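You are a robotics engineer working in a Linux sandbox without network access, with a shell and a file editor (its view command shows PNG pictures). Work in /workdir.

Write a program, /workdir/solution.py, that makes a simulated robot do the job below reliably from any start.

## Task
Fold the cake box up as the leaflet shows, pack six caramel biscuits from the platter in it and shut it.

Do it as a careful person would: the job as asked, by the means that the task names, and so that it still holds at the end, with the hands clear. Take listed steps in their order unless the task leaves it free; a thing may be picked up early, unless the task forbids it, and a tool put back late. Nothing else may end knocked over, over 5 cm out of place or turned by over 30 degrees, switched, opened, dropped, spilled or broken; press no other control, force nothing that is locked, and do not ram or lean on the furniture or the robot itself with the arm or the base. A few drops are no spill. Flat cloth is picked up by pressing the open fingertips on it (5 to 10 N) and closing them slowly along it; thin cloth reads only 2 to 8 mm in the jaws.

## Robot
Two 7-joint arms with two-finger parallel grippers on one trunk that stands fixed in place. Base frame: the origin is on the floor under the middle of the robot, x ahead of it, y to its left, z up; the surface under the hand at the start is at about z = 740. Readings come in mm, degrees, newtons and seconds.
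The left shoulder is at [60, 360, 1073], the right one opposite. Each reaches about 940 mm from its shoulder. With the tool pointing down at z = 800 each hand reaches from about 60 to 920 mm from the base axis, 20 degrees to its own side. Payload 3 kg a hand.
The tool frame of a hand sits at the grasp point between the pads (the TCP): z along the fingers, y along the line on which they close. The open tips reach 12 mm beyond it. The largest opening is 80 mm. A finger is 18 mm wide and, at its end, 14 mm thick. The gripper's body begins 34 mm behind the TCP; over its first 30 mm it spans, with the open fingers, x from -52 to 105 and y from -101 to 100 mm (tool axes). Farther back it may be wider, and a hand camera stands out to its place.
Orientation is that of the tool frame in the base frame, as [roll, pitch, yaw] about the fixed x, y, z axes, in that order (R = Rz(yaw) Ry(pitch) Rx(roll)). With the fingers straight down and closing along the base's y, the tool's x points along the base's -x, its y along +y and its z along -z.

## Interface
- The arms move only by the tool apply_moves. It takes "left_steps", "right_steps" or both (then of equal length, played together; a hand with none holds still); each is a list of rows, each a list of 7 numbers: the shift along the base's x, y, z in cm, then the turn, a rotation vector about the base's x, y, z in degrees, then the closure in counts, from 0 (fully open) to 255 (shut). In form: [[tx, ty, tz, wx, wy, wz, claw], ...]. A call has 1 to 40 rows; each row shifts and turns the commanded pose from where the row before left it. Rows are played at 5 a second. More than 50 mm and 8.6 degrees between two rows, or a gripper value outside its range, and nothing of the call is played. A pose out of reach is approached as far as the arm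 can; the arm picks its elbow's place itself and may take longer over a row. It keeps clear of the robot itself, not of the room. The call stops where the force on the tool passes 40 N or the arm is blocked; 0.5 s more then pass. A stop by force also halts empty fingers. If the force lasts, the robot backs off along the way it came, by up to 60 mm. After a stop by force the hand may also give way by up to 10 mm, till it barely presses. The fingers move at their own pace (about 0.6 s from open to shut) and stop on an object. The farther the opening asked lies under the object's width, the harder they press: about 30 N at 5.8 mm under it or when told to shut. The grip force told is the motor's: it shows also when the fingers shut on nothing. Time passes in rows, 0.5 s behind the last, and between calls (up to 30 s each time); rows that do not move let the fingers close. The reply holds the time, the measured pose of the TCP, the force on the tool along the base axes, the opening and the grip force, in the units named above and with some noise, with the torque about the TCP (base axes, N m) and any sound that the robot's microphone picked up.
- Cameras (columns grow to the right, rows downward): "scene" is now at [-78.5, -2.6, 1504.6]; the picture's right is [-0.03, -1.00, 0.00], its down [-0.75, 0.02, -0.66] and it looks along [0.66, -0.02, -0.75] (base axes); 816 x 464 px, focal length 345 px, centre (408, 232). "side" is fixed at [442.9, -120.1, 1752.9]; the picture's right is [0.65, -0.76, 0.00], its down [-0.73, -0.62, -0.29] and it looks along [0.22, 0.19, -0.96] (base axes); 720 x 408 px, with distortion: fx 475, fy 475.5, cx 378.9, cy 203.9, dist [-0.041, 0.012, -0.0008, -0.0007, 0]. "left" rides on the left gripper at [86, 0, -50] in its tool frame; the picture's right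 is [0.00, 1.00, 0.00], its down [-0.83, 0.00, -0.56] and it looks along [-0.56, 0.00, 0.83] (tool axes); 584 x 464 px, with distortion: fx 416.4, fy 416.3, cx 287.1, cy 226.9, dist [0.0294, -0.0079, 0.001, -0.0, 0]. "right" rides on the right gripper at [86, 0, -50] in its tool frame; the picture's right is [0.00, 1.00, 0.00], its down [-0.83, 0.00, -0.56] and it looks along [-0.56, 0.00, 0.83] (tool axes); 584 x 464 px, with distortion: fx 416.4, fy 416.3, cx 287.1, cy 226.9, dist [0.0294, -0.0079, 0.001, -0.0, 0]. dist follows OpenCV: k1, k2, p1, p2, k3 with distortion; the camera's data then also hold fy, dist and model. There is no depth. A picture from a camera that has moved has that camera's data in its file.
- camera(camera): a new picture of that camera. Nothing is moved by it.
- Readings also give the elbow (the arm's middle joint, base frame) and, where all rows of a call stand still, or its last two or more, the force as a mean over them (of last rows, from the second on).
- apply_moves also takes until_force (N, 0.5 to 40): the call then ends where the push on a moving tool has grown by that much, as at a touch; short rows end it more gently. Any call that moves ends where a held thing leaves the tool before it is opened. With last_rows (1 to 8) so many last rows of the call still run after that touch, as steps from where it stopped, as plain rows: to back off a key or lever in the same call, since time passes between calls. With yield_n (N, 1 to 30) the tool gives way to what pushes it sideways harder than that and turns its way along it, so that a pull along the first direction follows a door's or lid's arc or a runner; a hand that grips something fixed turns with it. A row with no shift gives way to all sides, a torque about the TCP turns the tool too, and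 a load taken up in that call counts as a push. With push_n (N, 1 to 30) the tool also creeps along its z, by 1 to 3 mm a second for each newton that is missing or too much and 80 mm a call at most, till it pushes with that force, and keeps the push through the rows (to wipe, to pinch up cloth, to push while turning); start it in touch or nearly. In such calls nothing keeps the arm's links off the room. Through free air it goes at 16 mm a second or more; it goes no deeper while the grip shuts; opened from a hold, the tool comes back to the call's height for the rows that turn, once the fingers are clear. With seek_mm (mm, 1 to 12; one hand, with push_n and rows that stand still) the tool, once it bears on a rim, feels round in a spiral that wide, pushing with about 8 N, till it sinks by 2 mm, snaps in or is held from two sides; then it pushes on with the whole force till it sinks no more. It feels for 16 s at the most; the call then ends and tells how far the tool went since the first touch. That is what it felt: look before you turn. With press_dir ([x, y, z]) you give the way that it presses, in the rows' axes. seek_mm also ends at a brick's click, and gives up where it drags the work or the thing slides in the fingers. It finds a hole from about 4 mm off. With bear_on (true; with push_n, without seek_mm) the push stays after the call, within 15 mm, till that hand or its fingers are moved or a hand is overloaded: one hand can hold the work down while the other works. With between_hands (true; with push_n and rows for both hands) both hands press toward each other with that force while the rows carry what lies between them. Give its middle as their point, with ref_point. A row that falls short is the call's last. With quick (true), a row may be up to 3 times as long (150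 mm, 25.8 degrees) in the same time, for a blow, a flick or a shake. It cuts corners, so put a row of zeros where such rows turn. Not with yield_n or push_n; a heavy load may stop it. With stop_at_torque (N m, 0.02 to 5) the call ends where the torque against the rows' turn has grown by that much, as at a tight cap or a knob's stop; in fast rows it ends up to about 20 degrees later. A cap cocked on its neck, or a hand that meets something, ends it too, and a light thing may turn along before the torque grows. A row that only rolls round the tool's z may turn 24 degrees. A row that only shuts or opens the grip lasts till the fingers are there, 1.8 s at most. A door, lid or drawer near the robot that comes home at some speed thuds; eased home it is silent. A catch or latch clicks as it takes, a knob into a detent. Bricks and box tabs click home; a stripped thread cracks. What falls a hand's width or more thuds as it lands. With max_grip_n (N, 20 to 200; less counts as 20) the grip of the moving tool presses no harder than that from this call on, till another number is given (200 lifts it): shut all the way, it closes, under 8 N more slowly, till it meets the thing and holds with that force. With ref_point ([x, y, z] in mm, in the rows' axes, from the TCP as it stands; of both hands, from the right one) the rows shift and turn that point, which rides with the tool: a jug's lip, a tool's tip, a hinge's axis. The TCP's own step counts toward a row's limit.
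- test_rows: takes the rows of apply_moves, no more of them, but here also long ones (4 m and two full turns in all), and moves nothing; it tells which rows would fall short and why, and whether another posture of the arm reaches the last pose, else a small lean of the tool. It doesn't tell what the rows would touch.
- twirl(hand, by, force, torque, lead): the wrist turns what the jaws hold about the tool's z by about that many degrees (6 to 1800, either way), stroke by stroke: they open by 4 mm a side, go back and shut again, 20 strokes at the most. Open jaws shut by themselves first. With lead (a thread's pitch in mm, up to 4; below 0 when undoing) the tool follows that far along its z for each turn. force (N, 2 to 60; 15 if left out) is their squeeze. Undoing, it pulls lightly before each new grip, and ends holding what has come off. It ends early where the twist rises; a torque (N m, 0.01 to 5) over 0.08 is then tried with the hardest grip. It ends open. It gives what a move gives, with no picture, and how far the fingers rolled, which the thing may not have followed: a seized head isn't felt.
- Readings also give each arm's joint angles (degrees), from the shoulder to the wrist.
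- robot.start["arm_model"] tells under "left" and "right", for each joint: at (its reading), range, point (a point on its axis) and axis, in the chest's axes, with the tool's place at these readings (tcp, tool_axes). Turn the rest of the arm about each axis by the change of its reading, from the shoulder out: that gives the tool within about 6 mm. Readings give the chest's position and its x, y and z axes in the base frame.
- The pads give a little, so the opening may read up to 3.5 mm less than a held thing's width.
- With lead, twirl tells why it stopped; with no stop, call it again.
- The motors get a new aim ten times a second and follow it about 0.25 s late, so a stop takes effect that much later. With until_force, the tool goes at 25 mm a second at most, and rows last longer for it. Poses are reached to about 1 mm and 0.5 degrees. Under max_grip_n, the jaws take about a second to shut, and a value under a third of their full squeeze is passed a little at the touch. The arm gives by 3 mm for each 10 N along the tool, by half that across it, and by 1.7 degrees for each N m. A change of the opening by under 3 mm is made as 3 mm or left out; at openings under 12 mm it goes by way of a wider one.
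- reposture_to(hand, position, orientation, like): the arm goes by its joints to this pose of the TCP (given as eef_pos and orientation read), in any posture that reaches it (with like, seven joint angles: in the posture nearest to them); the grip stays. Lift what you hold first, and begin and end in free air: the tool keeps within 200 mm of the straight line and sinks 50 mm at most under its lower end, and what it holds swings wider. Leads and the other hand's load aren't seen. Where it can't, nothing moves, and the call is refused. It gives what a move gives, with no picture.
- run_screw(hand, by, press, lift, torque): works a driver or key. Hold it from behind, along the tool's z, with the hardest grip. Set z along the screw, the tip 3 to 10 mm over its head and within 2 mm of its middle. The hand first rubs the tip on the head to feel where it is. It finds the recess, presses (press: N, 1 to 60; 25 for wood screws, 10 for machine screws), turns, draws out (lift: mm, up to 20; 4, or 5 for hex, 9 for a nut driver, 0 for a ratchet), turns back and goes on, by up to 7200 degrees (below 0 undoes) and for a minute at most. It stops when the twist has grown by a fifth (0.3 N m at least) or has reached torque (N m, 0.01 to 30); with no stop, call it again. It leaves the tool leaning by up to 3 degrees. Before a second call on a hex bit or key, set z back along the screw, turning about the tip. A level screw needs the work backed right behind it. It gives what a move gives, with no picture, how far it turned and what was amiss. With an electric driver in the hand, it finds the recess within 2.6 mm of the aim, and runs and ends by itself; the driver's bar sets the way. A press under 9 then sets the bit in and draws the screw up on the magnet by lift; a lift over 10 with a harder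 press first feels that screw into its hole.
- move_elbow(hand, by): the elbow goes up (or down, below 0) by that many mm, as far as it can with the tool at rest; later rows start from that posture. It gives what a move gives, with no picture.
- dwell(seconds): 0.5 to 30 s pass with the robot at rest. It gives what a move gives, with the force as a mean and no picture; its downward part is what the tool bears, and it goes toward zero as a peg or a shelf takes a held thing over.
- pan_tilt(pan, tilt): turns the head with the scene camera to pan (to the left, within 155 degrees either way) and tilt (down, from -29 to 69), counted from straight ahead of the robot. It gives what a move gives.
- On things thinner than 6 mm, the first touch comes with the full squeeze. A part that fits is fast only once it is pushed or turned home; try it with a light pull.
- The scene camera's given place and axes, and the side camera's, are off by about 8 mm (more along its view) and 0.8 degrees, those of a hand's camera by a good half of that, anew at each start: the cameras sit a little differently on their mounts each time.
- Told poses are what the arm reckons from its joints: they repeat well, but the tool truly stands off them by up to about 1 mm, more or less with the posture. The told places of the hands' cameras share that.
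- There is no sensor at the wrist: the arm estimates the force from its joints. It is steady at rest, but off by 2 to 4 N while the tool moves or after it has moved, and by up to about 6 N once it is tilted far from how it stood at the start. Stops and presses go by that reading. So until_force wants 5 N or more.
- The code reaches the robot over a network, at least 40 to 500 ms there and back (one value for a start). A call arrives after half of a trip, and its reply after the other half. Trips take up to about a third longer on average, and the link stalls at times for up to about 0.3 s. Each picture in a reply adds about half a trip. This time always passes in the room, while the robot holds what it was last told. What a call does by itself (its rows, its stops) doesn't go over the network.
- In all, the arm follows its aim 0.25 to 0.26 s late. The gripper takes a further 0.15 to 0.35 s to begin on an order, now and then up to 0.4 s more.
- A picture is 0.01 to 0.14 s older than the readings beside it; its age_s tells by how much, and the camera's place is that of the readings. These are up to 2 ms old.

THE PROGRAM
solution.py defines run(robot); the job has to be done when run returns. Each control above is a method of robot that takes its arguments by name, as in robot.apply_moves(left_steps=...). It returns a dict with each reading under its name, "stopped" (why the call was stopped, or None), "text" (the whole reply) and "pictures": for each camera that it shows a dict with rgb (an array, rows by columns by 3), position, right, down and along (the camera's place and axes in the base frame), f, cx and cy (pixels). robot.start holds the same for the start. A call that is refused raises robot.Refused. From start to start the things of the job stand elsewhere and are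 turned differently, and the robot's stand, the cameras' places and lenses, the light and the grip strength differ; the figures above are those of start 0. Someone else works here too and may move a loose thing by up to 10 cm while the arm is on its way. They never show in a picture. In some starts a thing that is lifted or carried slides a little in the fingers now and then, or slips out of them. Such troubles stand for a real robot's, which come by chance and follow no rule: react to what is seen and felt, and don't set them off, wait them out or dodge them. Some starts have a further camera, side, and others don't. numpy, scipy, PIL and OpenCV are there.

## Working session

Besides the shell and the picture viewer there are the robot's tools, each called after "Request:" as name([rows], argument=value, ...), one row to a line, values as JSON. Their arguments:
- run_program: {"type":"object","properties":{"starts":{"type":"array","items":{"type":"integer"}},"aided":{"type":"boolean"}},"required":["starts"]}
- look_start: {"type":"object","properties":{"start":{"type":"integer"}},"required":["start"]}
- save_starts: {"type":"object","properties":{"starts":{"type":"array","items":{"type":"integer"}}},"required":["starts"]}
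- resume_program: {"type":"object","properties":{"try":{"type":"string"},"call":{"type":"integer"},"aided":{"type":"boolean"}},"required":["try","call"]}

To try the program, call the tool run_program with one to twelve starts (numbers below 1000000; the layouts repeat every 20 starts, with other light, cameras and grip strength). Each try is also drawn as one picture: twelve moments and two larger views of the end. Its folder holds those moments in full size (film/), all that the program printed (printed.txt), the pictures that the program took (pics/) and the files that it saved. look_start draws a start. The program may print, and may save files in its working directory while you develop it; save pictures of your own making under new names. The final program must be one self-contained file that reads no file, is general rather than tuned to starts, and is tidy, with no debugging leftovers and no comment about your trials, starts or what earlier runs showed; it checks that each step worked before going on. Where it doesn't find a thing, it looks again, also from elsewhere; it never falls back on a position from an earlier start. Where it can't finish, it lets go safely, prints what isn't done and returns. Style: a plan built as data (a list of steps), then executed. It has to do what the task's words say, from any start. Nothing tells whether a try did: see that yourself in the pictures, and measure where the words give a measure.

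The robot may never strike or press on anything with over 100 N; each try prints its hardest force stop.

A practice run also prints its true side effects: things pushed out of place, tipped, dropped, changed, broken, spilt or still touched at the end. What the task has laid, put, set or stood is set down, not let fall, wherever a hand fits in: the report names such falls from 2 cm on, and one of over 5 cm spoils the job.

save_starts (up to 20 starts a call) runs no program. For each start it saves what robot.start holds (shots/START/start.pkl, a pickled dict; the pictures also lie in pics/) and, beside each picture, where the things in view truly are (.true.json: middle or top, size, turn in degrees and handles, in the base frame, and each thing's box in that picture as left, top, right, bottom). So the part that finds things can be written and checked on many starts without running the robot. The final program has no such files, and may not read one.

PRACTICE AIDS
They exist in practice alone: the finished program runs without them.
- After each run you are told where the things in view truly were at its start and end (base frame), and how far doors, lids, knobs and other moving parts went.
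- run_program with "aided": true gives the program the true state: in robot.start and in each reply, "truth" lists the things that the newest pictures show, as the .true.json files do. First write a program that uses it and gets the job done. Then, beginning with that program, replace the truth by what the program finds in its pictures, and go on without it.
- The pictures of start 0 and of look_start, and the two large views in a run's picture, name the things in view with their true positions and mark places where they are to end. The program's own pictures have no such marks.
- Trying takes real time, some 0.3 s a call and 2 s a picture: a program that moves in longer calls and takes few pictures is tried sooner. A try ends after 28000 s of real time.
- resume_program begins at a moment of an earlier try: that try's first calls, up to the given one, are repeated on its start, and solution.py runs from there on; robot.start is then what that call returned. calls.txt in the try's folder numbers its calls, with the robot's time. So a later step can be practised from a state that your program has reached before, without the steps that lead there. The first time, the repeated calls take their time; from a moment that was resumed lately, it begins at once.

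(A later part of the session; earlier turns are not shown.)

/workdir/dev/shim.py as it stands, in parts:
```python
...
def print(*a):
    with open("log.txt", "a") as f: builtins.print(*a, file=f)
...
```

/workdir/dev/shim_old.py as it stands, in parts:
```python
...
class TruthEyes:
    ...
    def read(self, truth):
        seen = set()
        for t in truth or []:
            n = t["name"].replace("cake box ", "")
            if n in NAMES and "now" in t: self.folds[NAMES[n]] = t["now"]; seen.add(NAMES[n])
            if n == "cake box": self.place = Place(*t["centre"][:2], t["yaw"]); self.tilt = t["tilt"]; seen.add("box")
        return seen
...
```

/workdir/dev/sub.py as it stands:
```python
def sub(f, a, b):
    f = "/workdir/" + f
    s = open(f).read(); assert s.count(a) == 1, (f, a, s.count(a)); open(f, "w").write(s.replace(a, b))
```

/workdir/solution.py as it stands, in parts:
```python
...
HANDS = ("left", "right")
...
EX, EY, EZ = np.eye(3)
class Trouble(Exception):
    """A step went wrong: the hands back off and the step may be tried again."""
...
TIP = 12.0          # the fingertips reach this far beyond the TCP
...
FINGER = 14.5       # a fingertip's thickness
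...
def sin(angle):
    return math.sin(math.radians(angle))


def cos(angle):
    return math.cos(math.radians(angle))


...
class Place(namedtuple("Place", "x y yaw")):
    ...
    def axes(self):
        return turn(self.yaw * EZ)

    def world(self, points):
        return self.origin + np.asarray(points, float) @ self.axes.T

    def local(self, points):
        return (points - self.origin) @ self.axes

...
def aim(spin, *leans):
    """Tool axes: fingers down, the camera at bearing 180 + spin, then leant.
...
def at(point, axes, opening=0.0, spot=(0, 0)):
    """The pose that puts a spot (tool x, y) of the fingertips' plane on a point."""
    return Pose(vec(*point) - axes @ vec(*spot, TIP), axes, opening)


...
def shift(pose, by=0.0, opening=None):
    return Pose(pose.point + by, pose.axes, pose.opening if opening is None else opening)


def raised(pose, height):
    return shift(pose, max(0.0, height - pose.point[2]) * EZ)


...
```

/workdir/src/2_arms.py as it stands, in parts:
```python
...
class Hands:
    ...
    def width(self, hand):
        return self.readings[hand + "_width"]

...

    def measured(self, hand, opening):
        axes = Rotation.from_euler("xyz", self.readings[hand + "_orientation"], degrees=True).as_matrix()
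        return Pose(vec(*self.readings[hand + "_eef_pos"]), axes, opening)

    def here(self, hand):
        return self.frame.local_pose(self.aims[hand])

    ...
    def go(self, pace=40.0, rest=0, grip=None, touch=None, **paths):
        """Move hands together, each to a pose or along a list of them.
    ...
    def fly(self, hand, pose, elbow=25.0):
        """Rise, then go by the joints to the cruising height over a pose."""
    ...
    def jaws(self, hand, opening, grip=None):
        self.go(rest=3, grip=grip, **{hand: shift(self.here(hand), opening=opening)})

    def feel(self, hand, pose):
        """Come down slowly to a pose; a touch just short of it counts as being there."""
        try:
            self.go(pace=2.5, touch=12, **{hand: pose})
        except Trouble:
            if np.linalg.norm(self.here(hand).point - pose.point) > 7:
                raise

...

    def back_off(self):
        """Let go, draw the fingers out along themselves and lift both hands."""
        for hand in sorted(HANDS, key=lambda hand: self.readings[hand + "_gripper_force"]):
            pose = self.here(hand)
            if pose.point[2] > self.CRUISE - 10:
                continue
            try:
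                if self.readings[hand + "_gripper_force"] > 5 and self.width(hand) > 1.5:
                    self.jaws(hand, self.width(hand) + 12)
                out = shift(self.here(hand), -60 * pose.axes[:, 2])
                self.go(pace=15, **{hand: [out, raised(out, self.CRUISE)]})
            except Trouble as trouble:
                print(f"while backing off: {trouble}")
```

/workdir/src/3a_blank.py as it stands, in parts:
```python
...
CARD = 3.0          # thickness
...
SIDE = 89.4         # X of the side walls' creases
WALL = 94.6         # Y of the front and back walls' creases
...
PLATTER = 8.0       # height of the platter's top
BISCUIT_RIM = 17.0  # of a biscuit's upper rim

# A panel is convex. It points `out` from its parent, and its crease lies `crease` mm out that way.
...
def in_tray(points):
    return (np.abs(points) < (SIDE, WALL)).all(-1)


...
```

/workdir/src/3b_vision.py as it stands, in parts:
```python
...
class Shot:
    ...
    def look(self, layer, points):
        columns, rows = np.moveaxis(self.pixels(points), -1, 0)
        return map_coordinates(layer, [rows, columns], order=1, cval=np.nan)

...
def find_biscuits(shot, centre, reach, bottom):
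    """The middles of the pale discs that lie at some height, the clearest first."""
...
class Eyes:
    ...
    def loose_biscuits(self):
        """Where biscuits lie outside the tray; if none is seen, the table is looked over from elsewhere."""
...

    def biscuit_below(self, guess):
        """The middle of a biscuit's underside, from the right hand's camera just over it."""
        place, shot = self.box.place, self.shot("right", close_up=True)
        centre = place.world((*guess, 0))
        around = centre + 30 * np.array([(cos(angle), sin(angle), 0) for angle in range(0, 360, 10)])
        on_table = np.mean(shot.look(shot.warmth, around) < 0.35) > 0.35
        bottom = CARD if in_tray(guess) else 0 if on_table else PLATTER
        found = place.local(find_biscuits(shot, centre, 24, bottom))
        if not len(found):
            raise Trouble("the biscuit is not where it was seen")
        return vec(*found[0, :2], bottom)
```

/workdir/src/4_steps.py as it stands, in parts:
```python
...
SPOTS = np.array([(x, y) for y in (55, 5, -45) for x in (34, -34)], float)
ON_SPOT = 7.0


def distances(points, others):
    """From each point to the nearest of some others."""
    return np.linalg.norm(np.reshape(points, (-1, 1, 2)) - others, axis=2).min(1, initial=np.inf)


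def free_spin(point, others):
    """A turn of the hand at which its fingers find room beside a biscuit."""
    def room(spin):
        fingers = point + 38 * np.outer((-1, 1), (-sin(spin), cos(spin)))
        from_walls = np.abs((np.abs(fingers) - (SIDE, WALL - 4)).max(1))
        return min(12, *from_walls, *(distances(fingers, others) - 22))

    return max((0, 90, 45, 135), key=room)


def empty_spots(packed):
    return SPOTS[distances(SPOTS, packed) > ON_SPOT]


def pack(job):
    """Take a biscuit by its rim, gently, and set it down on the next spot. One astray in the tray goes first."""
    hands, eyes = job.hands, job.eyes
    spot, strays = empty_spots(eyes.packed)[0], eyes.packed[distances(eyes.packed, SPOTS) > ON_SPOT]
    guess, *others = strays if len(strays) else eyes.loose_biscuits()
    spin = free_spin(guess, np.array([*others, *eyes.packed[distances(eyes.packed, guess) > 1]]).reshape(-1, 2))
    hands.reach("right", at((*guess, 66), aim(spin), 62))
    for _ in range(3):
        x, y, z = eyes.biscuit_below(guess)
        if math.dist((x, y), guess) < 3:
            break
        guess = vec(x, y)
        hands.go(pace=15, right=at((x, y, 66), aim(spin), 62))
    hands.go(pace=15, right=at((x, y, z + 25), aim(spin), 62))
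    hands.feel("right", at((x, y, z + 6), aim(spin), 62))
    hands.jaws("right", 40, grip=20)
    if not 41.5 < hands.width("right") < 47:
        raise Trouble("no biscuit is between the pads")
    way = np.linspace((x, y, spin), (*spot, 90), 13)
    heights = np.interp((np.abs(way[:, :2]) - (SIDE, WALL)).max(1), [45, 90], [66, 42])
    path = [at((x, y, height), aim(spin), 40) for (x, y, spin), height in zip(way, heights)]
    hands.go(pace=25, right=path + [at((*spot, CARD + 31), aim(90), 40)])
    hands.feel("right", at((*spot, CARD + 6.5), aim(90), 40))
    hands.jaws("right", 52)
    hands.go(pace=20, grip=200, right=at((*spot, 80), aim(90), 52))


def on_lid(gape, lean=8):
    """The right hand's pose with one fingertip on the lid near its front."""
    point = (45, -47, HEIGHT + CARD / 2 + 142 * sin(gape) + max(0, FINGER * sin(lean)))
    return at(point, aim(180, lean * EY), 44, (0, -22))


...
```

Request:
run_program(starts=[5,18,25,38,45], aided=true)

```text
start 5: the program ran to its end; ended at 279 s after 160 calls; force stops 0; side effects: caramel cake was dropped, not set down; caramel cake was dropped, not set down; caramel biscuit was let fall 14 cm into its place; caramel biscuit was let fall 14 cm into its place; picture: runs/051_start5/film.png
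truly, at the start (base frame, mm): cake box middle [629.0, 163.0, 741.0], turned 26.0 degrees; caramel biscuit middle [627.0, -209.0, 758.0], turned 125.0 degrees; cake box inside top [628.0, 165.0, 743.0], turned 26.0 degrees; caramel biscuit middle [621.0, -285.0, 758.0], turned 85.0 degrees; caramel biscuit middle [465.0, -272.0, 758.0], turned -115.0 degrees; caramel biscuit middle [543.0, -279.0, 758.0], turned 165.0 degrees; caramel biscuit middle [471.0, -197.0, 758.0], turned -75.0 degrees; caramel biscuit middle [549.0, -203.0, 758.0], turned -155.0 degrees; cake box left side middle [526.0, 114.0, 741.0], turned to 0.0 degrees (shut 90.0, open 0.0); platter middle [546.0, -241.0, 744.0], turned 85.0 degrees; cake box left front ear middle [579.0, 5.0, 741.0], turned to -0.0 degrees (shut 90.0, open 0.0); cake box left back ear middle [475.0, 221.0, 741.0], turned to 0.0 degrees (shut 90.0, open 0.0); cake box front wall middle [681.0, 56.0, 741.0], turned to -0.0 degrees (shut 90.0, open 0.0); cake box back wall middle [577.0, 271.0, 741.0], turned to -0.0 degrees (shut 90.0, open 0.0); cake box wall top middle [693.0, 31.0, 741.0], turned to -0.0 degrees (shut 90.0, open 0.0); cake box inner wall middle [705.0, 6.0, 741.0], turned to 0.0 degrees (shut 90.0, open 0.0)
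truly, at the end (base frame, mm): cake box middle [629.0, 163.0, 741.0], turned 26.0 degrees; caramel biscuit middle [578.0, 116.0, 753.0], turned 126.0 degrees; cake box inside top [628.0, 165.0, 743.0], turned 26.0 degrees; caramel biscuit middle [638.0, 144.0, 753.0], turned 85.0 degrees; caramel biscuit middle [683.0, 149.0, 753.0], turned -114.0 degrees; caramel biscuit middle [610.0, 55.0, 753.0], turned -154.0 degrees; caramel biscuit middle [669.0, 81.0, 753.0], turned -75.0 degrees; caramel biscuit middle [722.0, 97.0, 753.0], turned 171.0 degrees; cake box front wall middle [681.0, 56.0, 741.0], turned to -0.0 degrees (shut 90.0, open 0.0); cake box right front ear middle [784.0, 104.0, 742.0], turned to 0.0 degrees (shut 90.0, open 0.0); cake box wall top middle [693.0, 31.0, 741.0], turned to 0.0 degrees (shut 90.0, open 0.0); cake box inner wall middle [705.0, 6.0, 741.0], turned to -0.0 degrees (shut 90.0, open 0.0); cake box right side middle [732.0, 213.0, 741.0], turned to 0.0 degrees (shut 90.0, open 0.0); cake box left front ear middle [579.0, 5.0, 742.0], turned to 0.0 degrees (shut 90.0, open 0.0); cake box leaflet middle [921.0, 141.0, 873.0], turned -94.0 degrees; cake box left side middle [526.0, 114.0, 742.0], turned to 0.0 degrees (shut 90.0, open 0.0)
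truly, parts that move: cake box left side turns from 90 (shut) to 0 (open) degrees: 0 at the start, 0 to 0 on the way, 0 at the end; cake box left front ear turns from 90 (shut) to 0 (open) degrees: -0 at the start, -0 to -0 on the way, 0 at the end; cake box left back ear turns from 90 (shut) to 0 (open) degrees: 0 at the start, 0 to 0 on the way, 0 at the end; cake box front wall turns from 90 (shut) to 0 (open) degrees: -0 at the start, -0 to -0 on the way, -0 at the end; cake box back wall turns from 90 (shut) to 0 (open) degrees: -0 at the start, -0 to -0 on the way, 0 at the end; cake box wall top turns from 90 (shut) to 0 (open) degrees: -0 at the start, -0 to -0 on the way, 0 at the end; cake box inner wall turns from 90 (shut) to 0 (open) degrees: 0 at the start, 0 to 0 on the way, -0 at the end; cake box lid flap turns from 90 (shut) to 0 (open) degrees: 0 at the start, 0 to 0 on the way, 0 at the end

start 18: the program ran to its end; ended at 200 s after 122 calls; force stops 0; side effects: none; picture: runs/051_start18/film.png
truly, at the start (base frame, mm): cake box middle [553.0, 56.0, 741.0], turned 8.0 degrees; caramel biscuit middle [710.0, -262.0, 758.0], turned -167.0 degrees; cake box inside top [553.0, 57.0, 743.0], turned 8.0 degrees; caramel biscuit middle [635.0, -239.0, 758.0], turned -87.0 degrees; caramel biscuit middle [763.0, -357.0, 758.0], turned 73.0 degrees; caramel biscuit middle [613.0, -312.0, 758.0], turned -127.0 degrees; caramel biscuit middle [785.0, -284.0, 758.0], turned 113.0 degrees; caramel biscuit middle [688.0, -334.0, 758.0], turned 153.0 degrees; cake box right side middle [666.0, 73.0, 741.0], turned to 0.0 degrees (shut 90.0, open 0.0); cake box right front ear middle [684.0, -47.0, 741.0], turned to -0.0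 degrees (shut 90.0, open 0.0); cake box leaflet middle [872.0, 38.0, 873.0], turned -90.0 degrees; cake box front wall middle [571.0, -62.0, 741.0], turned to -0.0 degrees (shut 90.0, open 0.0); cake box wall top middle [575.0, -90.0, 741.0], turned to -0.0 degrees (shut 90.0, open 0.0); cake box inner wall middle [579.0, -117.0, 741.0], turned to 0.0 degrees (shut 90.0, open 0.0); cake box right back ear middle [648.0, 190.0, 741.0], turned to 0.0 degrees (shut 90.0, open 0.0); cake box back wall middle [535.0, 174.0, 741.0], turned to -0.0 degrees (shut 90.0, open 0.0)
truly, at the end (base frame, mm): cake box middle [553.0, 56.0, 741.0], turned 8.0 degrees; caramel biscuit middle [493.0, 28.0, 753.0], turned -166.0 degrees; cake box inside top [553.0, 57.0, 743.0], turned 8.0 degrees; caramel biscuit middle [555.0, 38.0, 753.0], turned -87.0 degrees; caramel biscuit middle [621.0, 45.0, 753.0], turned 72.0 degrees; caramel biscuit middle [502.0, -42.0, 753.0], turned -127.0 degrees; caramel biscuit middle [566.0, -32.0, 753.0], turned 112.0 degrees; caramel biscuit middle [631.0, -23.0, 753.0], turned 154.0 degrees; cake box right front ear middle [684.0, -47.0, 742.0], turned to 0.0 degrees (shut 90.0, open 0.0); cake box front wall middle [571.0, -62.0, 742.0], turned to 0.0 degrees (shut 90.0, open 0.0); cake box wall top middle [575.0, -90.0, 742.0], turned to 0.0 degrees (shut 90.0, open 0.0); cake box right side middle [666.0, 73.0, 742.0], turned to 0.0 degrees (shut 90.0, open 0.0); cake box inner wall middle [579.0, -117.0, 742.0], turned to -0.0 degrees (shut 90.0, open 0.0); cake box left front ear middle [458.0, -80.0, 741.0], turned to 0.0 degrees (shut 90.0, open 0.0); cake box left side middle [440.0, 39.0, 741.0], turned to 0.0 degrees (shut 90.0,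 open 0.0); cake box right back ear middle [648.0, 190.0, 742.0], turned to 0.0 degrees (shut 90.0, open 0.0)
truly, parts that move: cake box right side turns from 90 (shut) to 0 (open) degrees: 0 at the start, 0 to 0 on the way, 0 at the end; cake box right front ear turns from 90 (shut) to 0 (open) degrees: -0 at the start, -0 to -0 on the way, 0 at the end; cake box front wall turns from 90 (shut) to 0 (open) degrees: -0 at the start, -0 to -0 on the way, 0 at the end; cake box wall top turns from 90 (shut) to 0 (open) degrees: -0 at the start, -0 to -0 on the way, 0 at the end; cake box inner wall turns from 90 (shut) to 0 (open) degrees: 0 at the start, 0 to 0 on the way, -0 at the end; cake box right back ear turns from 90 (shut) to 0 (open) degrees: 0 at the start, 0 to 0 on the way, 0 at the end; cake box back wall turns from 90 (shut) to 0 (open) degrees: -0 at the start, -0 to -0 on the way, 0 at the end; cake box lid flap turns from 90 (shut) to 0 (open) degrees: 0 at the start, 0 to 0 on the way, -0 at the end

start 25: the program ran to its end; ended at 268 s after 160 calls; force stops 0; side effects: caramel cake was dropped, not set down; caramel cake was dropped, not set down; caramel biscuit was let fall 14 cm into its place; caramel biscuit was let fall 14 cm into its place; picture: runs/051_start25/film.png
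truly, at the start (base frame, mm): cake box middle [629.0, 163.0, 741.0], turned 26.0 degrees; caramel biscuit middle [627.0, -209.0, 758.0], turned 125.0 degrees; cake box inside top [628.0, 165.0, 743.0], turned 26.0 degrees; caramel biscuit middle [620.0, -285.0, 758.0], turned 85.0 degrees; caramel biscuit middle [465.0, -272.0, 758.0], turned -115.0 degrees; caramel biscuit middle [543.0, -279.0, 758.0], turned 165.0 degrees; caramel biscuit middle [471.0, -197.0, 758.0], turned -75.0 degrees; caramel biscuit middle [549.0, -203.0, 758.0], turned -155.0 degrees; platter middle [546.0, -241.0, 744.0], turned 85.0 degrees; cake box front wall middle [681.0, 56.0, 741.0], turned to -0.0 degrees (shut 90.0, open 0.0); cake box wall top middle [693.0, 30.0, 741.0], turned to -0.0 degrees (shut 90.0, open 0.0); cake box right side middle [732.0, 213.0, 741.0], turned to 0.0 degrees (shut 90.0, open 0.0); cake box right front ear middle [784.0, 104.0, 741.0], turned to -0.0 degrees (shut 90.0, open 0.0); cake box inner wall middle [705.0, 6.0, 741.0], turned to 0.0 degrees (shut 90.0, open 0.0); cake box leaflet middle [921.0, 141.0, 873.0], turned -94.0 degrees; cake box left side middle [526.0, 113.0, 741.0], turned to 0.0 degrees (shut 90.0, open 0.0)
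truly, at the end (base frame, mm): cake box middle [629.0, 163.0, 741.0], turned 26.0 degrees; caramel biscuit middle [578.0, 116.0, 753.0], turned 126.0 degrees; cake box inside top [628.0, 165.0, 743.0], turned 26.0 degrees; caramel biscuit middle [638.0, 145.0, 753.0], turned 85.0 degrees; caramel biscuit middle [683.0, 150.0, 753.0], turned -115.0 degrees; caramel biscuit middle [610.0, 55.0, 753.0], turned 165.0 degrees; caramel biscuit middle [669.0, 81.0, 753.0], turned -75.0 degrees; caramel biscuit middle [720.0, 100.0, 753.0], turned -155.0 degrees; cake box front wall middle [681.0, 56.0, 741.0], turned to 0.0 degrees (shut 90.0, open 0.0); cake box right front ear middle [784.0, 104.0, 742.0], turned to 0.0 degrees (shut 90.0, open 0.0); cake box wall top middle [693.0, 30.0, 741.0], turned to 0.0 degrees (shut 90.0, open 0.0); cake box inner wall middle [705.0, 6.0, 741.0], turned to 0.0 degrees (shut 90.0, open 0.0); cake box right side middle [732.0, 213.0, 742.0], turned to 0.0 degrees (shut 90.0, open 0.0); cake box left front ear middle [579.0, 5.0, 741.0], turned to 0.0 degrees (shut 90.0, open 0.0); cake box leaflet middle [921.0, 141.0, 873.0], turned -94.0 degrees; cake box left side middle [526.0, 113.0, 741.0], turned to 0.0 degrees (shut 90.0, open 0.0)
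truly, parts that move: cake box front wall turns from 90 (shut) to 0 (open) degrees: -0 at the start, -0 to -0 on the way, 0 at the end; cake box wall top turns from 90 (shut) to 0 (open) degrees: -0 at the start, -0 to -0 on the way, 0 at the end; cake box right side turns from 90 (shut) to 0 (open) degrees: 0 at the start, 0 to 0 on the way, 0 at the end; cake box right front ear turns from 90 (shut) to 0 (open) degrees: -0 at the start, -0 to -0 on the way, 0 at the end; cake box inner wall turns from 90 (shut) to 0 (open) degrees: 0 at the start, 0 to 0 on the way, 0 at the end; cake box left side turns from 90 (shut) to 0 (open) degrees: 0 at the start, 0 to 0 on the way, 0 at the end; cake box lid flap turns from 90 (shut) to 0 (open) degrees: 0 at the start, 0 to 0 on the way, 0 at the end; cake box lid turns from 90 (shut) to 0 (open) degrees: 0 at the start, 0 to 0 on the way, -0 at the end

start 38: the program ran to its end; ended at 208 s after 104 calls; force stops 1, the hardest at 40 N; side effects: caramel cake broken; picture: runs/051_start38/film.png
truly, at the start (base frame, mm): cake box middle [553.0, 56.0, 741.0], turned 8.0 degrees; caramel biscuit middle [710.0, -262.0, 758.0], turned -167.0 degrees; cake box inside top [553.0, 57.0, 743.0], turned 8.0 degrees; caramel biscuit middle [635.0, -239.0, 758.0], turned -87.0 degrees; caramel biscuit middle [763.0, -357.0, 758.0], turned 73.0 degrees; caramel biscuit middle [613.0, -312.0, 758.0], turned -127.0 degrees; caramel biscuit middle [785.0, -284.0, 758.0], turned 113.0 degrees; caramel biscuit middle [688.0, -334.0, 758.0], turned 153.0 degrees; cake box left side middle [440.0, 39.0, 741.0], turned to 0.0 degrees (shut 90.0, open 0.0); cake box left back ear middle [423.0, 156.0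, 741.0], turned to 0.0 degrees (shut 90.0, open 0.0); cake box back wall middle [535.0, 174.0, 741.0], turned to -0.0 degrees (shut 90.0, open 0.0); platter middle [699.0, -298.0, 744.0], turned 73.0 degrees; cake box left front ear middle [458.0, -80.0, 741.0], turned to -0.0 degrees (shut 90.0, open 0.0); red t-shirt middle [776.0, -507.0, 772.0], its own corners (two of the hem, then the upper outer ends) [[758.0, -516.0, 761.0], [779.0, -522.0, 741.0], [795.0, -447.0, 741.0], [800.0, -612.0, 747.0]], the middle of its top edge [838.0, -511.0, 741.0], 19% lying open; cake box front wall middle [571.0, -62.0, 741.0], turned to -0.0 degrees (shut 90.0, open 0.0); cake box right side middle [666.0, 73.0, 741.0], turned to 0.0 degrees (shut 90.0, open 0.0)
truly, at the end (base frame, mm): cake box middle [553.0, 56.0, 741.0], turned 8.0 degrees; caramel biscuit middle [493.0, 28.0, 753.0], turned -167.0 degrees; cake box inside top [553.0, 57.0, 743.0], turned 8.0 degrees; caramel biscuit middle [555.0, 37.0, 753.0], turned -92.0 degrees; caramel biscuit middle [621.0, 47.0, 753.0], turned 74.0 degrees; caramel biscuit middle [501.0, -41.0, 753.0], turned -127.0 degrees; caramel biscuit middle [630.0, -24.0, 753.0], turned 113.0 degrees; caramel biscuit middle [9350.0, -7750.0, -59990.0], turned 153.0 degrees; cake box right front ear middle [684.0, -47.0, 741.0], turned to 0.0 degrees (shut 90.0, open 0.0); cake box front wall middle [571.0, -62.0, 741.0], turned to 0.0 degrees (shut 90.0, open 0.0); cake box wall top middle [575.0, -90.0, 741.0], turned to -0.0 degrees (shut 90.0, open 0.0); cake box right side middle [666.0, 73.0, 741.0], turned to 0.0 degrees (shut 90.0, open 0.0); cake box inner wall middle [579.0, -117.0, 741.0], turned to -0.0 degrees (shut 90.0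, open 0.0); cake box left front ear middle [458.0, -80.0, 741.0], turned to 0.0 degrees (shut 90.0, open 0.0); cake box left side middle [440.0, 39.0, 741.0], turned to 0.0 degrees (shut 90.0, open 0.0); cake box right back ear middle [648.0, 190.0, 741.0], turned to 0.0 degrees (shut 90.0, open 0.0)
truly, parts that move: cake box left side turns from 90 (shut) to 0 (open) degrees: 0 at the start, 0 to 0 on the way, 0 at the end; cake box left back ear turns from 90 (shut) to 0 (open) degrees: 0 at the start, 0 to 0 on the way, 0 at the end; cake box back wall turns from 90 (shut) to 0 (open) degrees: -0 at the start, -0 to -0 on the way, 0 at the end; cake box left front ear turns from 90 (shut) to 0 (open) degrees: -0 at the start, -0 to -0 on the way, 0 at the end; cake box front wall turns from 90 (shut) to 0 (open) degrees: -0 at the start, -0 to -0 on the way, 0 at the end; cake box right side turns from 90 (shut) to 0 (open) degrees: 0 at the start, 0 to 0 on the way, 0 at the end; cake box wall top turns from 90 (shut) to 0 (open) degrees: -0 at the start, -0 to -0 on the way, -0 at the end; cake box right back ear turns from 90 (shut) to 0 (open) degrees: 0 at the start, 0 to 0 on the way, 0 at the end

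start 45: the program ran to its end; ended at 237 s after 160 calls; force stops 0; side effects: caramel cake was dropped, not set down; caramel cake was dropped, not set down; caramel biscuit was let fall 14 cm into its place; caramel biscuit was let fall 14 cm into its place; picture: runs/051_start45/film.png
truly, at the start (base frame, mm): cake box middle [629.0, 163.0, 741.0], turned 26.0 degrees; caramel biscuit middle [627.0, -209.0, 758.0], turned 125.0 degrees; cake box inside top [628.0, 165.0, 743.0], turned 26.0 degrees; caramel biscuit middle [621.0, -285.0, 758.0], turned 85.0 degrees; caramel biscuit middle [465.0, -272.0, 758.0], turned -115.0 degrees; caramel biscuit middle [543.0, -279.0, 758.0], turned 165.0 degrees; caramel biscuit middle [471.0, -197.0, 758.0], turned -75.0 degrees; caramel biscuit middle [549.0, -203.0, 758.0], turned -155.0 degrees; platter middle [546.0, -241.0, 744.0], turned 85.0 degrees; cake box left side middle [526.0, 114.0, 741.0], turned to 0.0 degrees (shut 90.0, open 0.0); cake box front wall middle [681.0, 56.0, 741.0], turned to -0.0 degrees (shut 90.0, open 0.0); cake box left front ear middle [579.0, 5.0, 741.0], turned to -0.0 degrees (shut 90.0, open 0.0); cake box wall top middle [693.0, 31.0, 741.0], turned to -0.0 degrees (shut 90.0, open 0.0); cake box left back ear middle [475.0, 221.0, 741.0], turned to 0.0 degrees (shut 90.0, open 0.0); cake box back wall middle [577.0, 271.0, 741.0], turned to -0.0 degrees (shut 90.0, open 0.0); cake box inner wall middle [705.0, 6.0, 741.0], turned to 0.0 degrees (shut 90.0, open 0.0)
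truly, at the end (base frame, mm): cake box middle [629.0, 163.0, 741.0], turned 26.0 degrees; caramel biscuit middle [579.0, 117.0, 753.0], turned 125.0 degrees; cake box inside top [628.0, 165.0, 743.0], turned 26.0 degrees; caramel biscuit middle [638.0, 145.0, 753.0], turned 85.0 degrees; caramel biscuit middle [684.0, 151.0, 753.0], turned -114.0 degrees; caramel biscuit middle [610.0, 55.0, 753.0], turned 162.0 degrees; caramel biscuit middle [668.0, 82.0, 753.0], turned -78.0 degrees; caramel biscuit middle [721.0, 100.0, 753.0], turned -155.0 degrees; cake box front wall middle [681.0, 56.0, 741.0], turned to 0.0 degrees (shut 90.0, open 0.0); cake box right front ear middle [784.0, 104.0, 742.0], turned to 0.0 degrees (shut 90.0, open 0.0); cake box wall top middle [693.0, 31.0, 742.0], turned to -0.0 degrees (shut 90.0, open 0.0); cake box inner wall middle [705.0, 6.0, 741.0], turned to -0.0 degrees (shut 90.0, open 0.0); cake box right side middle [732.0, 213.0, 742.0], turned to 0.0 degrees (shut 90.0, open 0.0); cake box left front ear middle [578.0, 5.0, 742.0], turned to 0.0 degrees (shut 90.0, open 0.0); cake box leaflet middle [921.0, 141.0, 873.0], turned -94.0 degrees; cake box left side middle [526.0, 114.0, 742.0], turned to 0.0 degrees (shut 90.0, open 0.0)
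truly, parts that move: cake box left side turns from 90 (shut) to 0 (open) degrees: 0 at the start, 0 to 0 on the way, 0 at the end; cake box front wall turns from 90 (shut) to 0 (open) degrees: -0 at the start, -0 to -0 on the way, 0 at the end; cake box left front ear turns from 90 (shut) to 0 (open) degrees: -0 at the start, -0 to -0 on the way, 0 at the end; cake box wall top turns from 90 (shut) to 0 (open) degrees: -0 at the start, -0 to -0 on the way, -0 at the end; cake box left back ear turns from 90 (shut) to 0 (open) degrees: 0 at the start, 0 to 0.1 on the way, 0.1 at the end; cake box back wall turns from 90 (shut) to 0 (open) degrees: -0 at the start, -0 to -0 on the way, 0 at the end; cake box inner wall turns from 90 (shut) to 0 (open) degrees: 0 at the start, 0 to 0 on the way, -0 at the end; cake box lid flap turns from 90 (shut) to 0 (open) degrees: 0 at the start, 0 to 0 on the way, 0 at the end
```

```bash
cd /workdir; for d in runs/051_*; do echo $d; grep -v "^   \[" $d/log.txt | cut -c1-200; grep -c crash $d/log.txt; done
```

```text
runs/051_start18
0 g10->10 w44.4 dur 7.1 offset [0.6 0.9 4. ] tilt 0
1 g10->10 w44.4 dur 6.0 offset [-0.8  1.8  4. ] tilt 0
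2   TROUBLE a move was stopped: stopped in row 7 (right hand): the held thing left the tool; the comma after 3.5 [ 730.1 -295.8   69.8] now [ 742. -327.   18.] 0
2 g9->8 w44.1 dur 7.4 offset [-0.2 -0.2  3. ] tilt 0
3 g7->6 w43.6 dur 6.0 offset [0.8 0.2 4. ] tilt 0
4   TROUBLE a move was stopped: stopped in row 5 (right hand): the held thing left the tool; the comma after 3.0 [ 783.6 -283.2   69.2] now [ 784. -285.   18.] 0
4 g9->10 w44.2 dur 6.6 offset [-0.5  1.1  4. ] tilt 0
5 g12->12 w43.6 dur 6.4 offset [1.1 1.1 5. ] tilt 0
0
runs/051_start25
0 g11->10 w43.7 dur 6.6 offset [-0.3 -0.5  4. ] tilt 0
1 g12->12 w44.4 dur 8.0 offset [ 0.2 -0.   4. ] tilt 0
2   TROUBLE the right hand fell short by 39 mm after 11.5 [683.2 149.2  56.9] now [683. 149.  61.] 0
2   TROUBLE the right hand fell short by 39 mm after 24.5 [681.6 149.8  47.6] now [683. 150.  13.] 0
2   TROUBLE the right hand fell short by 28 mm after 38.1 [681.2 149.6  37.4] now [683. 150.  13.] 0
2   TROUBLE the right hand fell short by 29 mm after 51.3 [682.1 148.1  38.4] now [683. 150.  13.] 0
3 g11->11 w44.4 dur 6.8 offset [-0.   1.4  4. ] tilt 1
4 g11->11 w43.7 dur 6.8 offset [ 0.5 -1.1  5. ] tilt 0
5   TROUBLE the right hand fell short by 42 mm after 8.5 [719.7  99.6  70.3] now [720. 100.  75.] 0
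5   TROUBLE the right hand fell short by 20 mm after 21.7 [718.2  98.6  28.4] now [720. 100.  13.] 0
5   TROUBLE the right hand fell short by 20 mm after 34.9 [718.1  99.3  28.8] now [720. 100.  13.] 0
5   TROUBLE the right hand fell short by 19 mm after 48.4 [718.1  98.3  28. ] now [720. 100.  13.] 0
0
runs/051_start38
0 g7->7 w44.7 dur 7.2 offset [1.6 0.9 5. ] tilt 0
1   TROUBLE a move was stopped: stopped in row 13 (right hand): the force on the tool passed its limit after 28.8 [ 685.6 -281.2   19.8] now [ 685. -281.   18.] 0
1 g7->7 w44.5 dur 6.8 offset [-0.8  0.8 -1. ] tilt 1
2 g4->4 w44.2 dur 8.1 offset [0.8 0.8 4. ] tilt 0
3 g4->5 w43.9 dur 6.3 offset [0.8 1.2 5. ] tilt 0
4 g6->7 w44.5 dur 6.9 offset [1.5 0.1 4. ] tilt 0
5 g7->7 w44.5 dur 3.6 offset [1.1 0.1 4. ] tilt 0
1
runs/051_start45
0 g11->11 w43.9 dur 6.4 offset [-1.3  0.5  5. ] tilt 0
1 g12->13 w44.3 dur 7.8 offset [ 1.2 -0.   4. ] tilt 0
2   TROUBLE the right hand fell short by 38 mm after 11.1 [682.4 151.   57.4] now [683. 150.  62.] 0
2   TROUBLE the right hand fell short by 47 mm after 21.9 [683.3 149.   56.2] now [684. 151.  13.] 0
2   TROUBLE the right hand fell short by 38 mm after 32.9 [681.7 150.   47.1] now [684. 151.  13.] 0
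2   TROUBLE the right hand fell short by 48 mm after 43.7 [682.2 149.8  56.6] now [684. 151.  13.] 0
3 g11->11 w44.3 dur 6.6 offset [-0.   1.4  4. ] tilt 0
4 g7->8 w44.1 dur 7.6 offset [-0.5 -1.1  5. ] tilt 0
5   TROUBLE the right hand fell short by 42 mm after 8.1 [719.7 100.5  70. ] now [720. 100.  75.] 0
5   TROUBLE the right hand fell short by 29 mm after 18.9 [719.6  98.3  38.3] now [721. 100.  13.] 0
5   TROUBLE the right hand fell short by 28 mm after 30.0 [719.4  98.4  37.2] now [721. 100.  13.] 0
5   TROUBLE the right hand fell short by 20 mm after 40.8 [719.7  98.4  28.9] now [721. 100.  13.] 0
0
runs/051_start5
0 g10->11 w43.9 dur 6.6 offset [-1.3  0.5  5. ] tilt 0
1 g13->13 w44.2 dur 8.0 offset [ 0.2 -0.   5. ] tilt 0
2   TROUBLE the right hand fell short by 39 mm after 11.6 [681.9 149.9  57.2] now [682. 150.  62.] 0
2   TROUBLE the right hand fell short by 28 mm after 25.6 [681.9 147.4  36.9] now [683. 149.  13.] 0
2   TROUBLE the right hand fell short by 20 mm after 39.5 [681.8 147.7  28.6] now [683. 149.  13.] 0
2   TROUBLE the right hand fell short by 19 mm after 53.5 [681.2 147.8  28.3] now [683. 149.  13.] 0
3 g8->8 w43.6 dur 5.9 offset [-0.   1.4 -1. ] tilt 0
4 g10->10 w43.8 dur 6.8 offset [ 0.5 -0.1  5. ] tilt 0
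5   TROUBLE the right hand fell short by 42 mm after 8.3 [722.7  97.1  69.7] now [722.  97.  74.] 0
5   TROUBLE the right hand fell short by 20 mm after 22.9 [720.   95.6  28.5] now [722.  97.  13.] 0
5   TROUBLE the right hand fell short by 21 mm after 37.1 [720.4  94.3  29.4] now [722.  97.  13.] 0
5   TROUBLE the right hand fell short by 19 mm after 51.1 [720.6  95.8  27.7] now [722.  97.  13.] 0
0
```

```bash
cd /workdir; cat > dev/e1.py <<'EOF'
from sub import sub
import re
F2, F3a, F3b, F4, F5 = ("src/" + n for n in ("2_arms.py", "3a_blank.py", "3b_vision.py", "4_steps.py", "5_plan.py"))
def between(f, a, b, new):
    s = open("/workdir/" + f).read(); i = s.index(a); j = s.index(b, i) if b else len(s)
    open("/workdir/" + f, "w").write(s[:i] + new + s[j:])
between(F4, "def free_spin", "def empty_spots", '''def free_spin(spin, point, others):
    """A turn of the hand at which its fingers find room beside a biscuit; the present one if that will do."""
    def room(spin):
        fingers = point + (ASTRIDE + FINGER) / 2 * np.outer((-1, 1), (-sin(spin), cos(spin)))
        from_walls = np.abs((np.abs(fingers) - (SIDE, WALL - 4)).max(1))
        return min(15, *from_walls, *(distances(fingers, others) - BISCUIT / 2))

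    return max((spin, 0, 90, 45, 135, 22, 67, 112, -22), key=room)


''')
between(F4, "def pack(job)", "def on_lid", '''def take_biscuit(job, guess):
    """Centre the open fingers over a biscuit, clear of its neighbours, and take it lightly by its rim."""
    hands, spin = job.hands, 0
    hands.fly("right", at((*guess, HOVER), aim(spin), ASTRIDE))
    for _ in range(5):
        hands.go(right=at((*guess, HOVER), aim(spin), ASTRIDE))
        middle, bottom, others = job.eyes.biscuit_below(guess)
        roomy = free_spin(spin, middle, others)
        if math.dist(middle, guess) < 4 and roomy == spin:
            break
        guess, spin = middle, roomy
    else:
        raise Trouble("the hand could not be centred over the biscuit")
    hands.go(right=at((*middle, HOVER - 8), aim(spin), ASTRIDE))
    hands.feel("right", at((*middle, bottom + 6), aim(spin), ASTRIDE))
    hands.jaws("right", BISCUIT + 3, grip=20)
    hands.jaws("right", PINCH)
    if not hands.holds("right"):
        raise Trouble("no biscuit is between the pads")
    return (*middle, spin)


def pack(job):
    """Set the nearest biscuit down on the next spot. One astray in the tray goes first."""
    hands, packed = job.hands, job.eyes.packed
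    spot, strays = empty_spots(packed)[0], packed[distances(packed, SPOTS) > ON_SPOT]
    start = take_biscuit(job, min(strays if len(strays) else job.eyes.loose_biscuits(), key=np.linalg.norm))
    way = np.linspace(start, (*spot, 90), 13)
    heights = np.interp(np.abs((np.abs(way[:, :2]) - (SIDE, WALL)).max(1)), [50, 90], [HOVER, 48])
    path = [at((x, y, height), aim(spin), PINCH) for (x, y, spin), height in zip(way, heights)]
    hands.go(right=path + [at((*spot, 36), aim(90), PINCH)])
    hands.feel("right", at((*spot, CARD + 6.5), aim(90), PINCH))
    hands.jaws("right", 52)
    hands.go(pace=20, grip=200, right=at((*spot, 80), aim(90), 52))


''')
sub(F4, '''ON_SPOT = 7.0
''', '''ON_SPOT = 7.0
HOVER = 72.0            # height of the fingertips that takes a biscuit well over the walls
ASTRIDE = 56.0          # opening for coming down round a biscuit
PINCH = BISCUIT - 2.5   # opening that holds it with about 8 N
''')
sub(F3a, '''BISCUIT_RIM = 17.0  # of a biscuit's upper rim
''', '''BISCUIT = 44.5      # a biscuit's width
BISCUIT_RIM = 17.0  # height of its upper rim
''')
between(F3b, "    def biscuit_below", None, '''    def biscuit_below(self, guess):
        """From the right hand's camera just over a biscuit: its middle, the height it lies at, and its neighbours."""
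        place, shot = self.box.place, self.shot("right", close_up=True)
        centre = place.world((*guess, 0))
        around = centre + 30 * np.array([(cos(angle), sin(angle), 0) for angle in range(0, 360, 10)])
        on_table = np.mean(shot.look(shot.warmth, around) < 0.35) > 0.5
        bottom = CARD if in_tray(guess) else 0 if on_table else PLATTER
        found = sorted(place.local(find_biscuits(shot, centre, 110, bottom))[:, :2], key=lambda point: math.dist(point, guess))
        if not found or math.dist(found[0], guess) > 40:
            raise Trouble("the biscuit is not where it was seen")
        return found[0], bottom, np.reshape(found[1:], (-1, 2))


''')
sub(F2, '''    def measured(self''', '''    def holds(self, hand):
        return self.readings[hand + "_gripper_force"] > 2 and self.width(hand) > 1.5

    def measured(self''')
sub(F2, "self.go(pace=2.5, touch=12,", "self.go(pace=2.4, touch=7,")
between(F2, "    def back_off", None, '''    def back_off(self):
        """Set down and let go what is held, draw the fingers out along themselves and lift both hands."""
        for hand in sorted(HANDS, key=self.holds):
            if self.here(hand).point[2] < self.CRUISE - 10:
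                for move in (self.set_down, self.release, self.withdraw):
                    try:
                        move(hand)
                    except Trouble as trouble:
                        print(f"while backing off: {trouble}")

    def set_down(self, hand):
        if self.holds(hand) and self.width(hand) > 30:
            self.feel(hand, shift(self.here(hand), (TIP + 6 - self.here(hand).point[2]) * EZ))

    def release(self, hand):
        if self.holds(hand):
            self.jaws(hand, min(80, self.width(hand) + 10))

    def withdraw(self, hand):
        out = shift(self.here(hand), -60 * self.here(hand).axes[:, 2])
        self.go(pace=15, grip=200, **{hand: [out, raised(out, self.CRUISE)]})


''')
EOF
cd dev; python3 e1.py; cd ..; python3 dev/build.py dev/shim.py; python3 -c "import ast;ast.parse(open('solution.py').read())"
for s in 17 5; do grep -A1 "^== tuck\|^== slide" runs/048_start$s/log.txt | cut -c1-150; done; grep -n "^==\|survey" runs/048_start5/log.txt | head -24 | cut -c1-90
```

```text
== tuck the lid in (real 910 s)
 survey [1190] #119 [493.4 170.9  14.6] err[-1. -1.  0.] 0.90 FW92/90 wt80 iw99 bw87 l91 tf120/87 ns91 nw95 nfe88 nbe88 fs90 fw95 ffe88 fbe88 
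--
== slide the box clear of the edge (real 994 s)
 survey [1209] #122 [537.6 182.5  14.2] err[0. 0. 0.] 1.00 FW91 wt80 iw99 bw89 l89/93 tf120/87 ns91 nw95 nfe88 nbe88 fs91 fw95 ffe88 fbe88 
== tuck the lid in (real 1030 s)
 survey [1449] #126 [493.7 173.6  15.8] err[0. 2. 0.] 1.00 FW90 wt80 iw99 bw90 l88/93 tf96/87 ns92 nw96 nfe88 nbe89 fs91 fw98 ffe88 fbe89 
--
== slide the box clear of the edge (real 1120 s)
 survey [1472] #129 [538.4 186.4  16.2] err[0. 1. 0.] 1.00 FW90 wt80 iw99 bw90 l88/93 tf96/87 ns91 nw96 nfe88 nbe89 fs91 fw98 ffe88 fbe89 
1:== loosen the far side (real 0 s)
4: survey [66] #7 [476.  232.    2.7] err[0. 2. 1.] 0.99  
5: survey [96] #11 [467.7 237.3   0.8] err[0. 1. 1.] 0.97  
6: survey [138] #15 [475.7 236.1   2.4] err[0. 1. 0.] 0.99 fs23 
7:== crease the near side (real 91 s)
8: survey [169] #19 [469.7 237.    1. ] err[0. 1. 0.] 0.97 fs23 
9: survey [199] #23 [467.5 237.    0.7] err[-1.  1.  1.] 0.95 fs23 
10: survey [240] #27 [467.8 237.    1.2] err[0. 2. 0.] 0.96 ns36 fs22 
11:== crease the far side (real 155 s)
12: survey [286] #31 [464.7 237.3   3.1] err[0. 1. 0.] 0.96 ns36 fs37 
13:== stand the far side (real 185 s)
14: survey [316] #35 [466.5 238.3   0.8] err[0. 1. 1.] 0.95 ns36 fs37 
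15: survey [384] #39 [461.4 241.    4.1] err[0. 1. 0.] 0.96 ns36 fs83 
16:== stand the near side (real 247 s)
17: survey [410] #42 [465.9 237.7   1. ] err[0. 2. 0.] 0.96 ns36 fs83 
18: survey [472] #46 [466.  237.    1.8] err[0. 1. 1.] 0.99 ns84 fs83 
19:== turn the front ears in (real 306 s)
20: survey [500] #49 [520.7 236.8   1. ] err[0. 2. 0.] 0.99 ns84 fs83 
21: survey [564] #52 [520.4 236.8   1. ] err[0. 2. 0.] 1.00 ns77 nfe88 fs77 ffe88 
22:== turn the back ears in (real 373 s)
23: survey [635] #55 [520.7 236.8   1. ] err[1. 2. 0.] 1.00 ns79 nfe88 nbe88 fs78 ffe88 fb
24:== square the near side (real 436 s)
25: survey [658] #58 [520.9 236.7   1.4] err[0. 2. 0.] 0.99 ns85 nfe88 nbe88 fs78 ffe88 fb
26:== lift the front wall (real 454 s)
```

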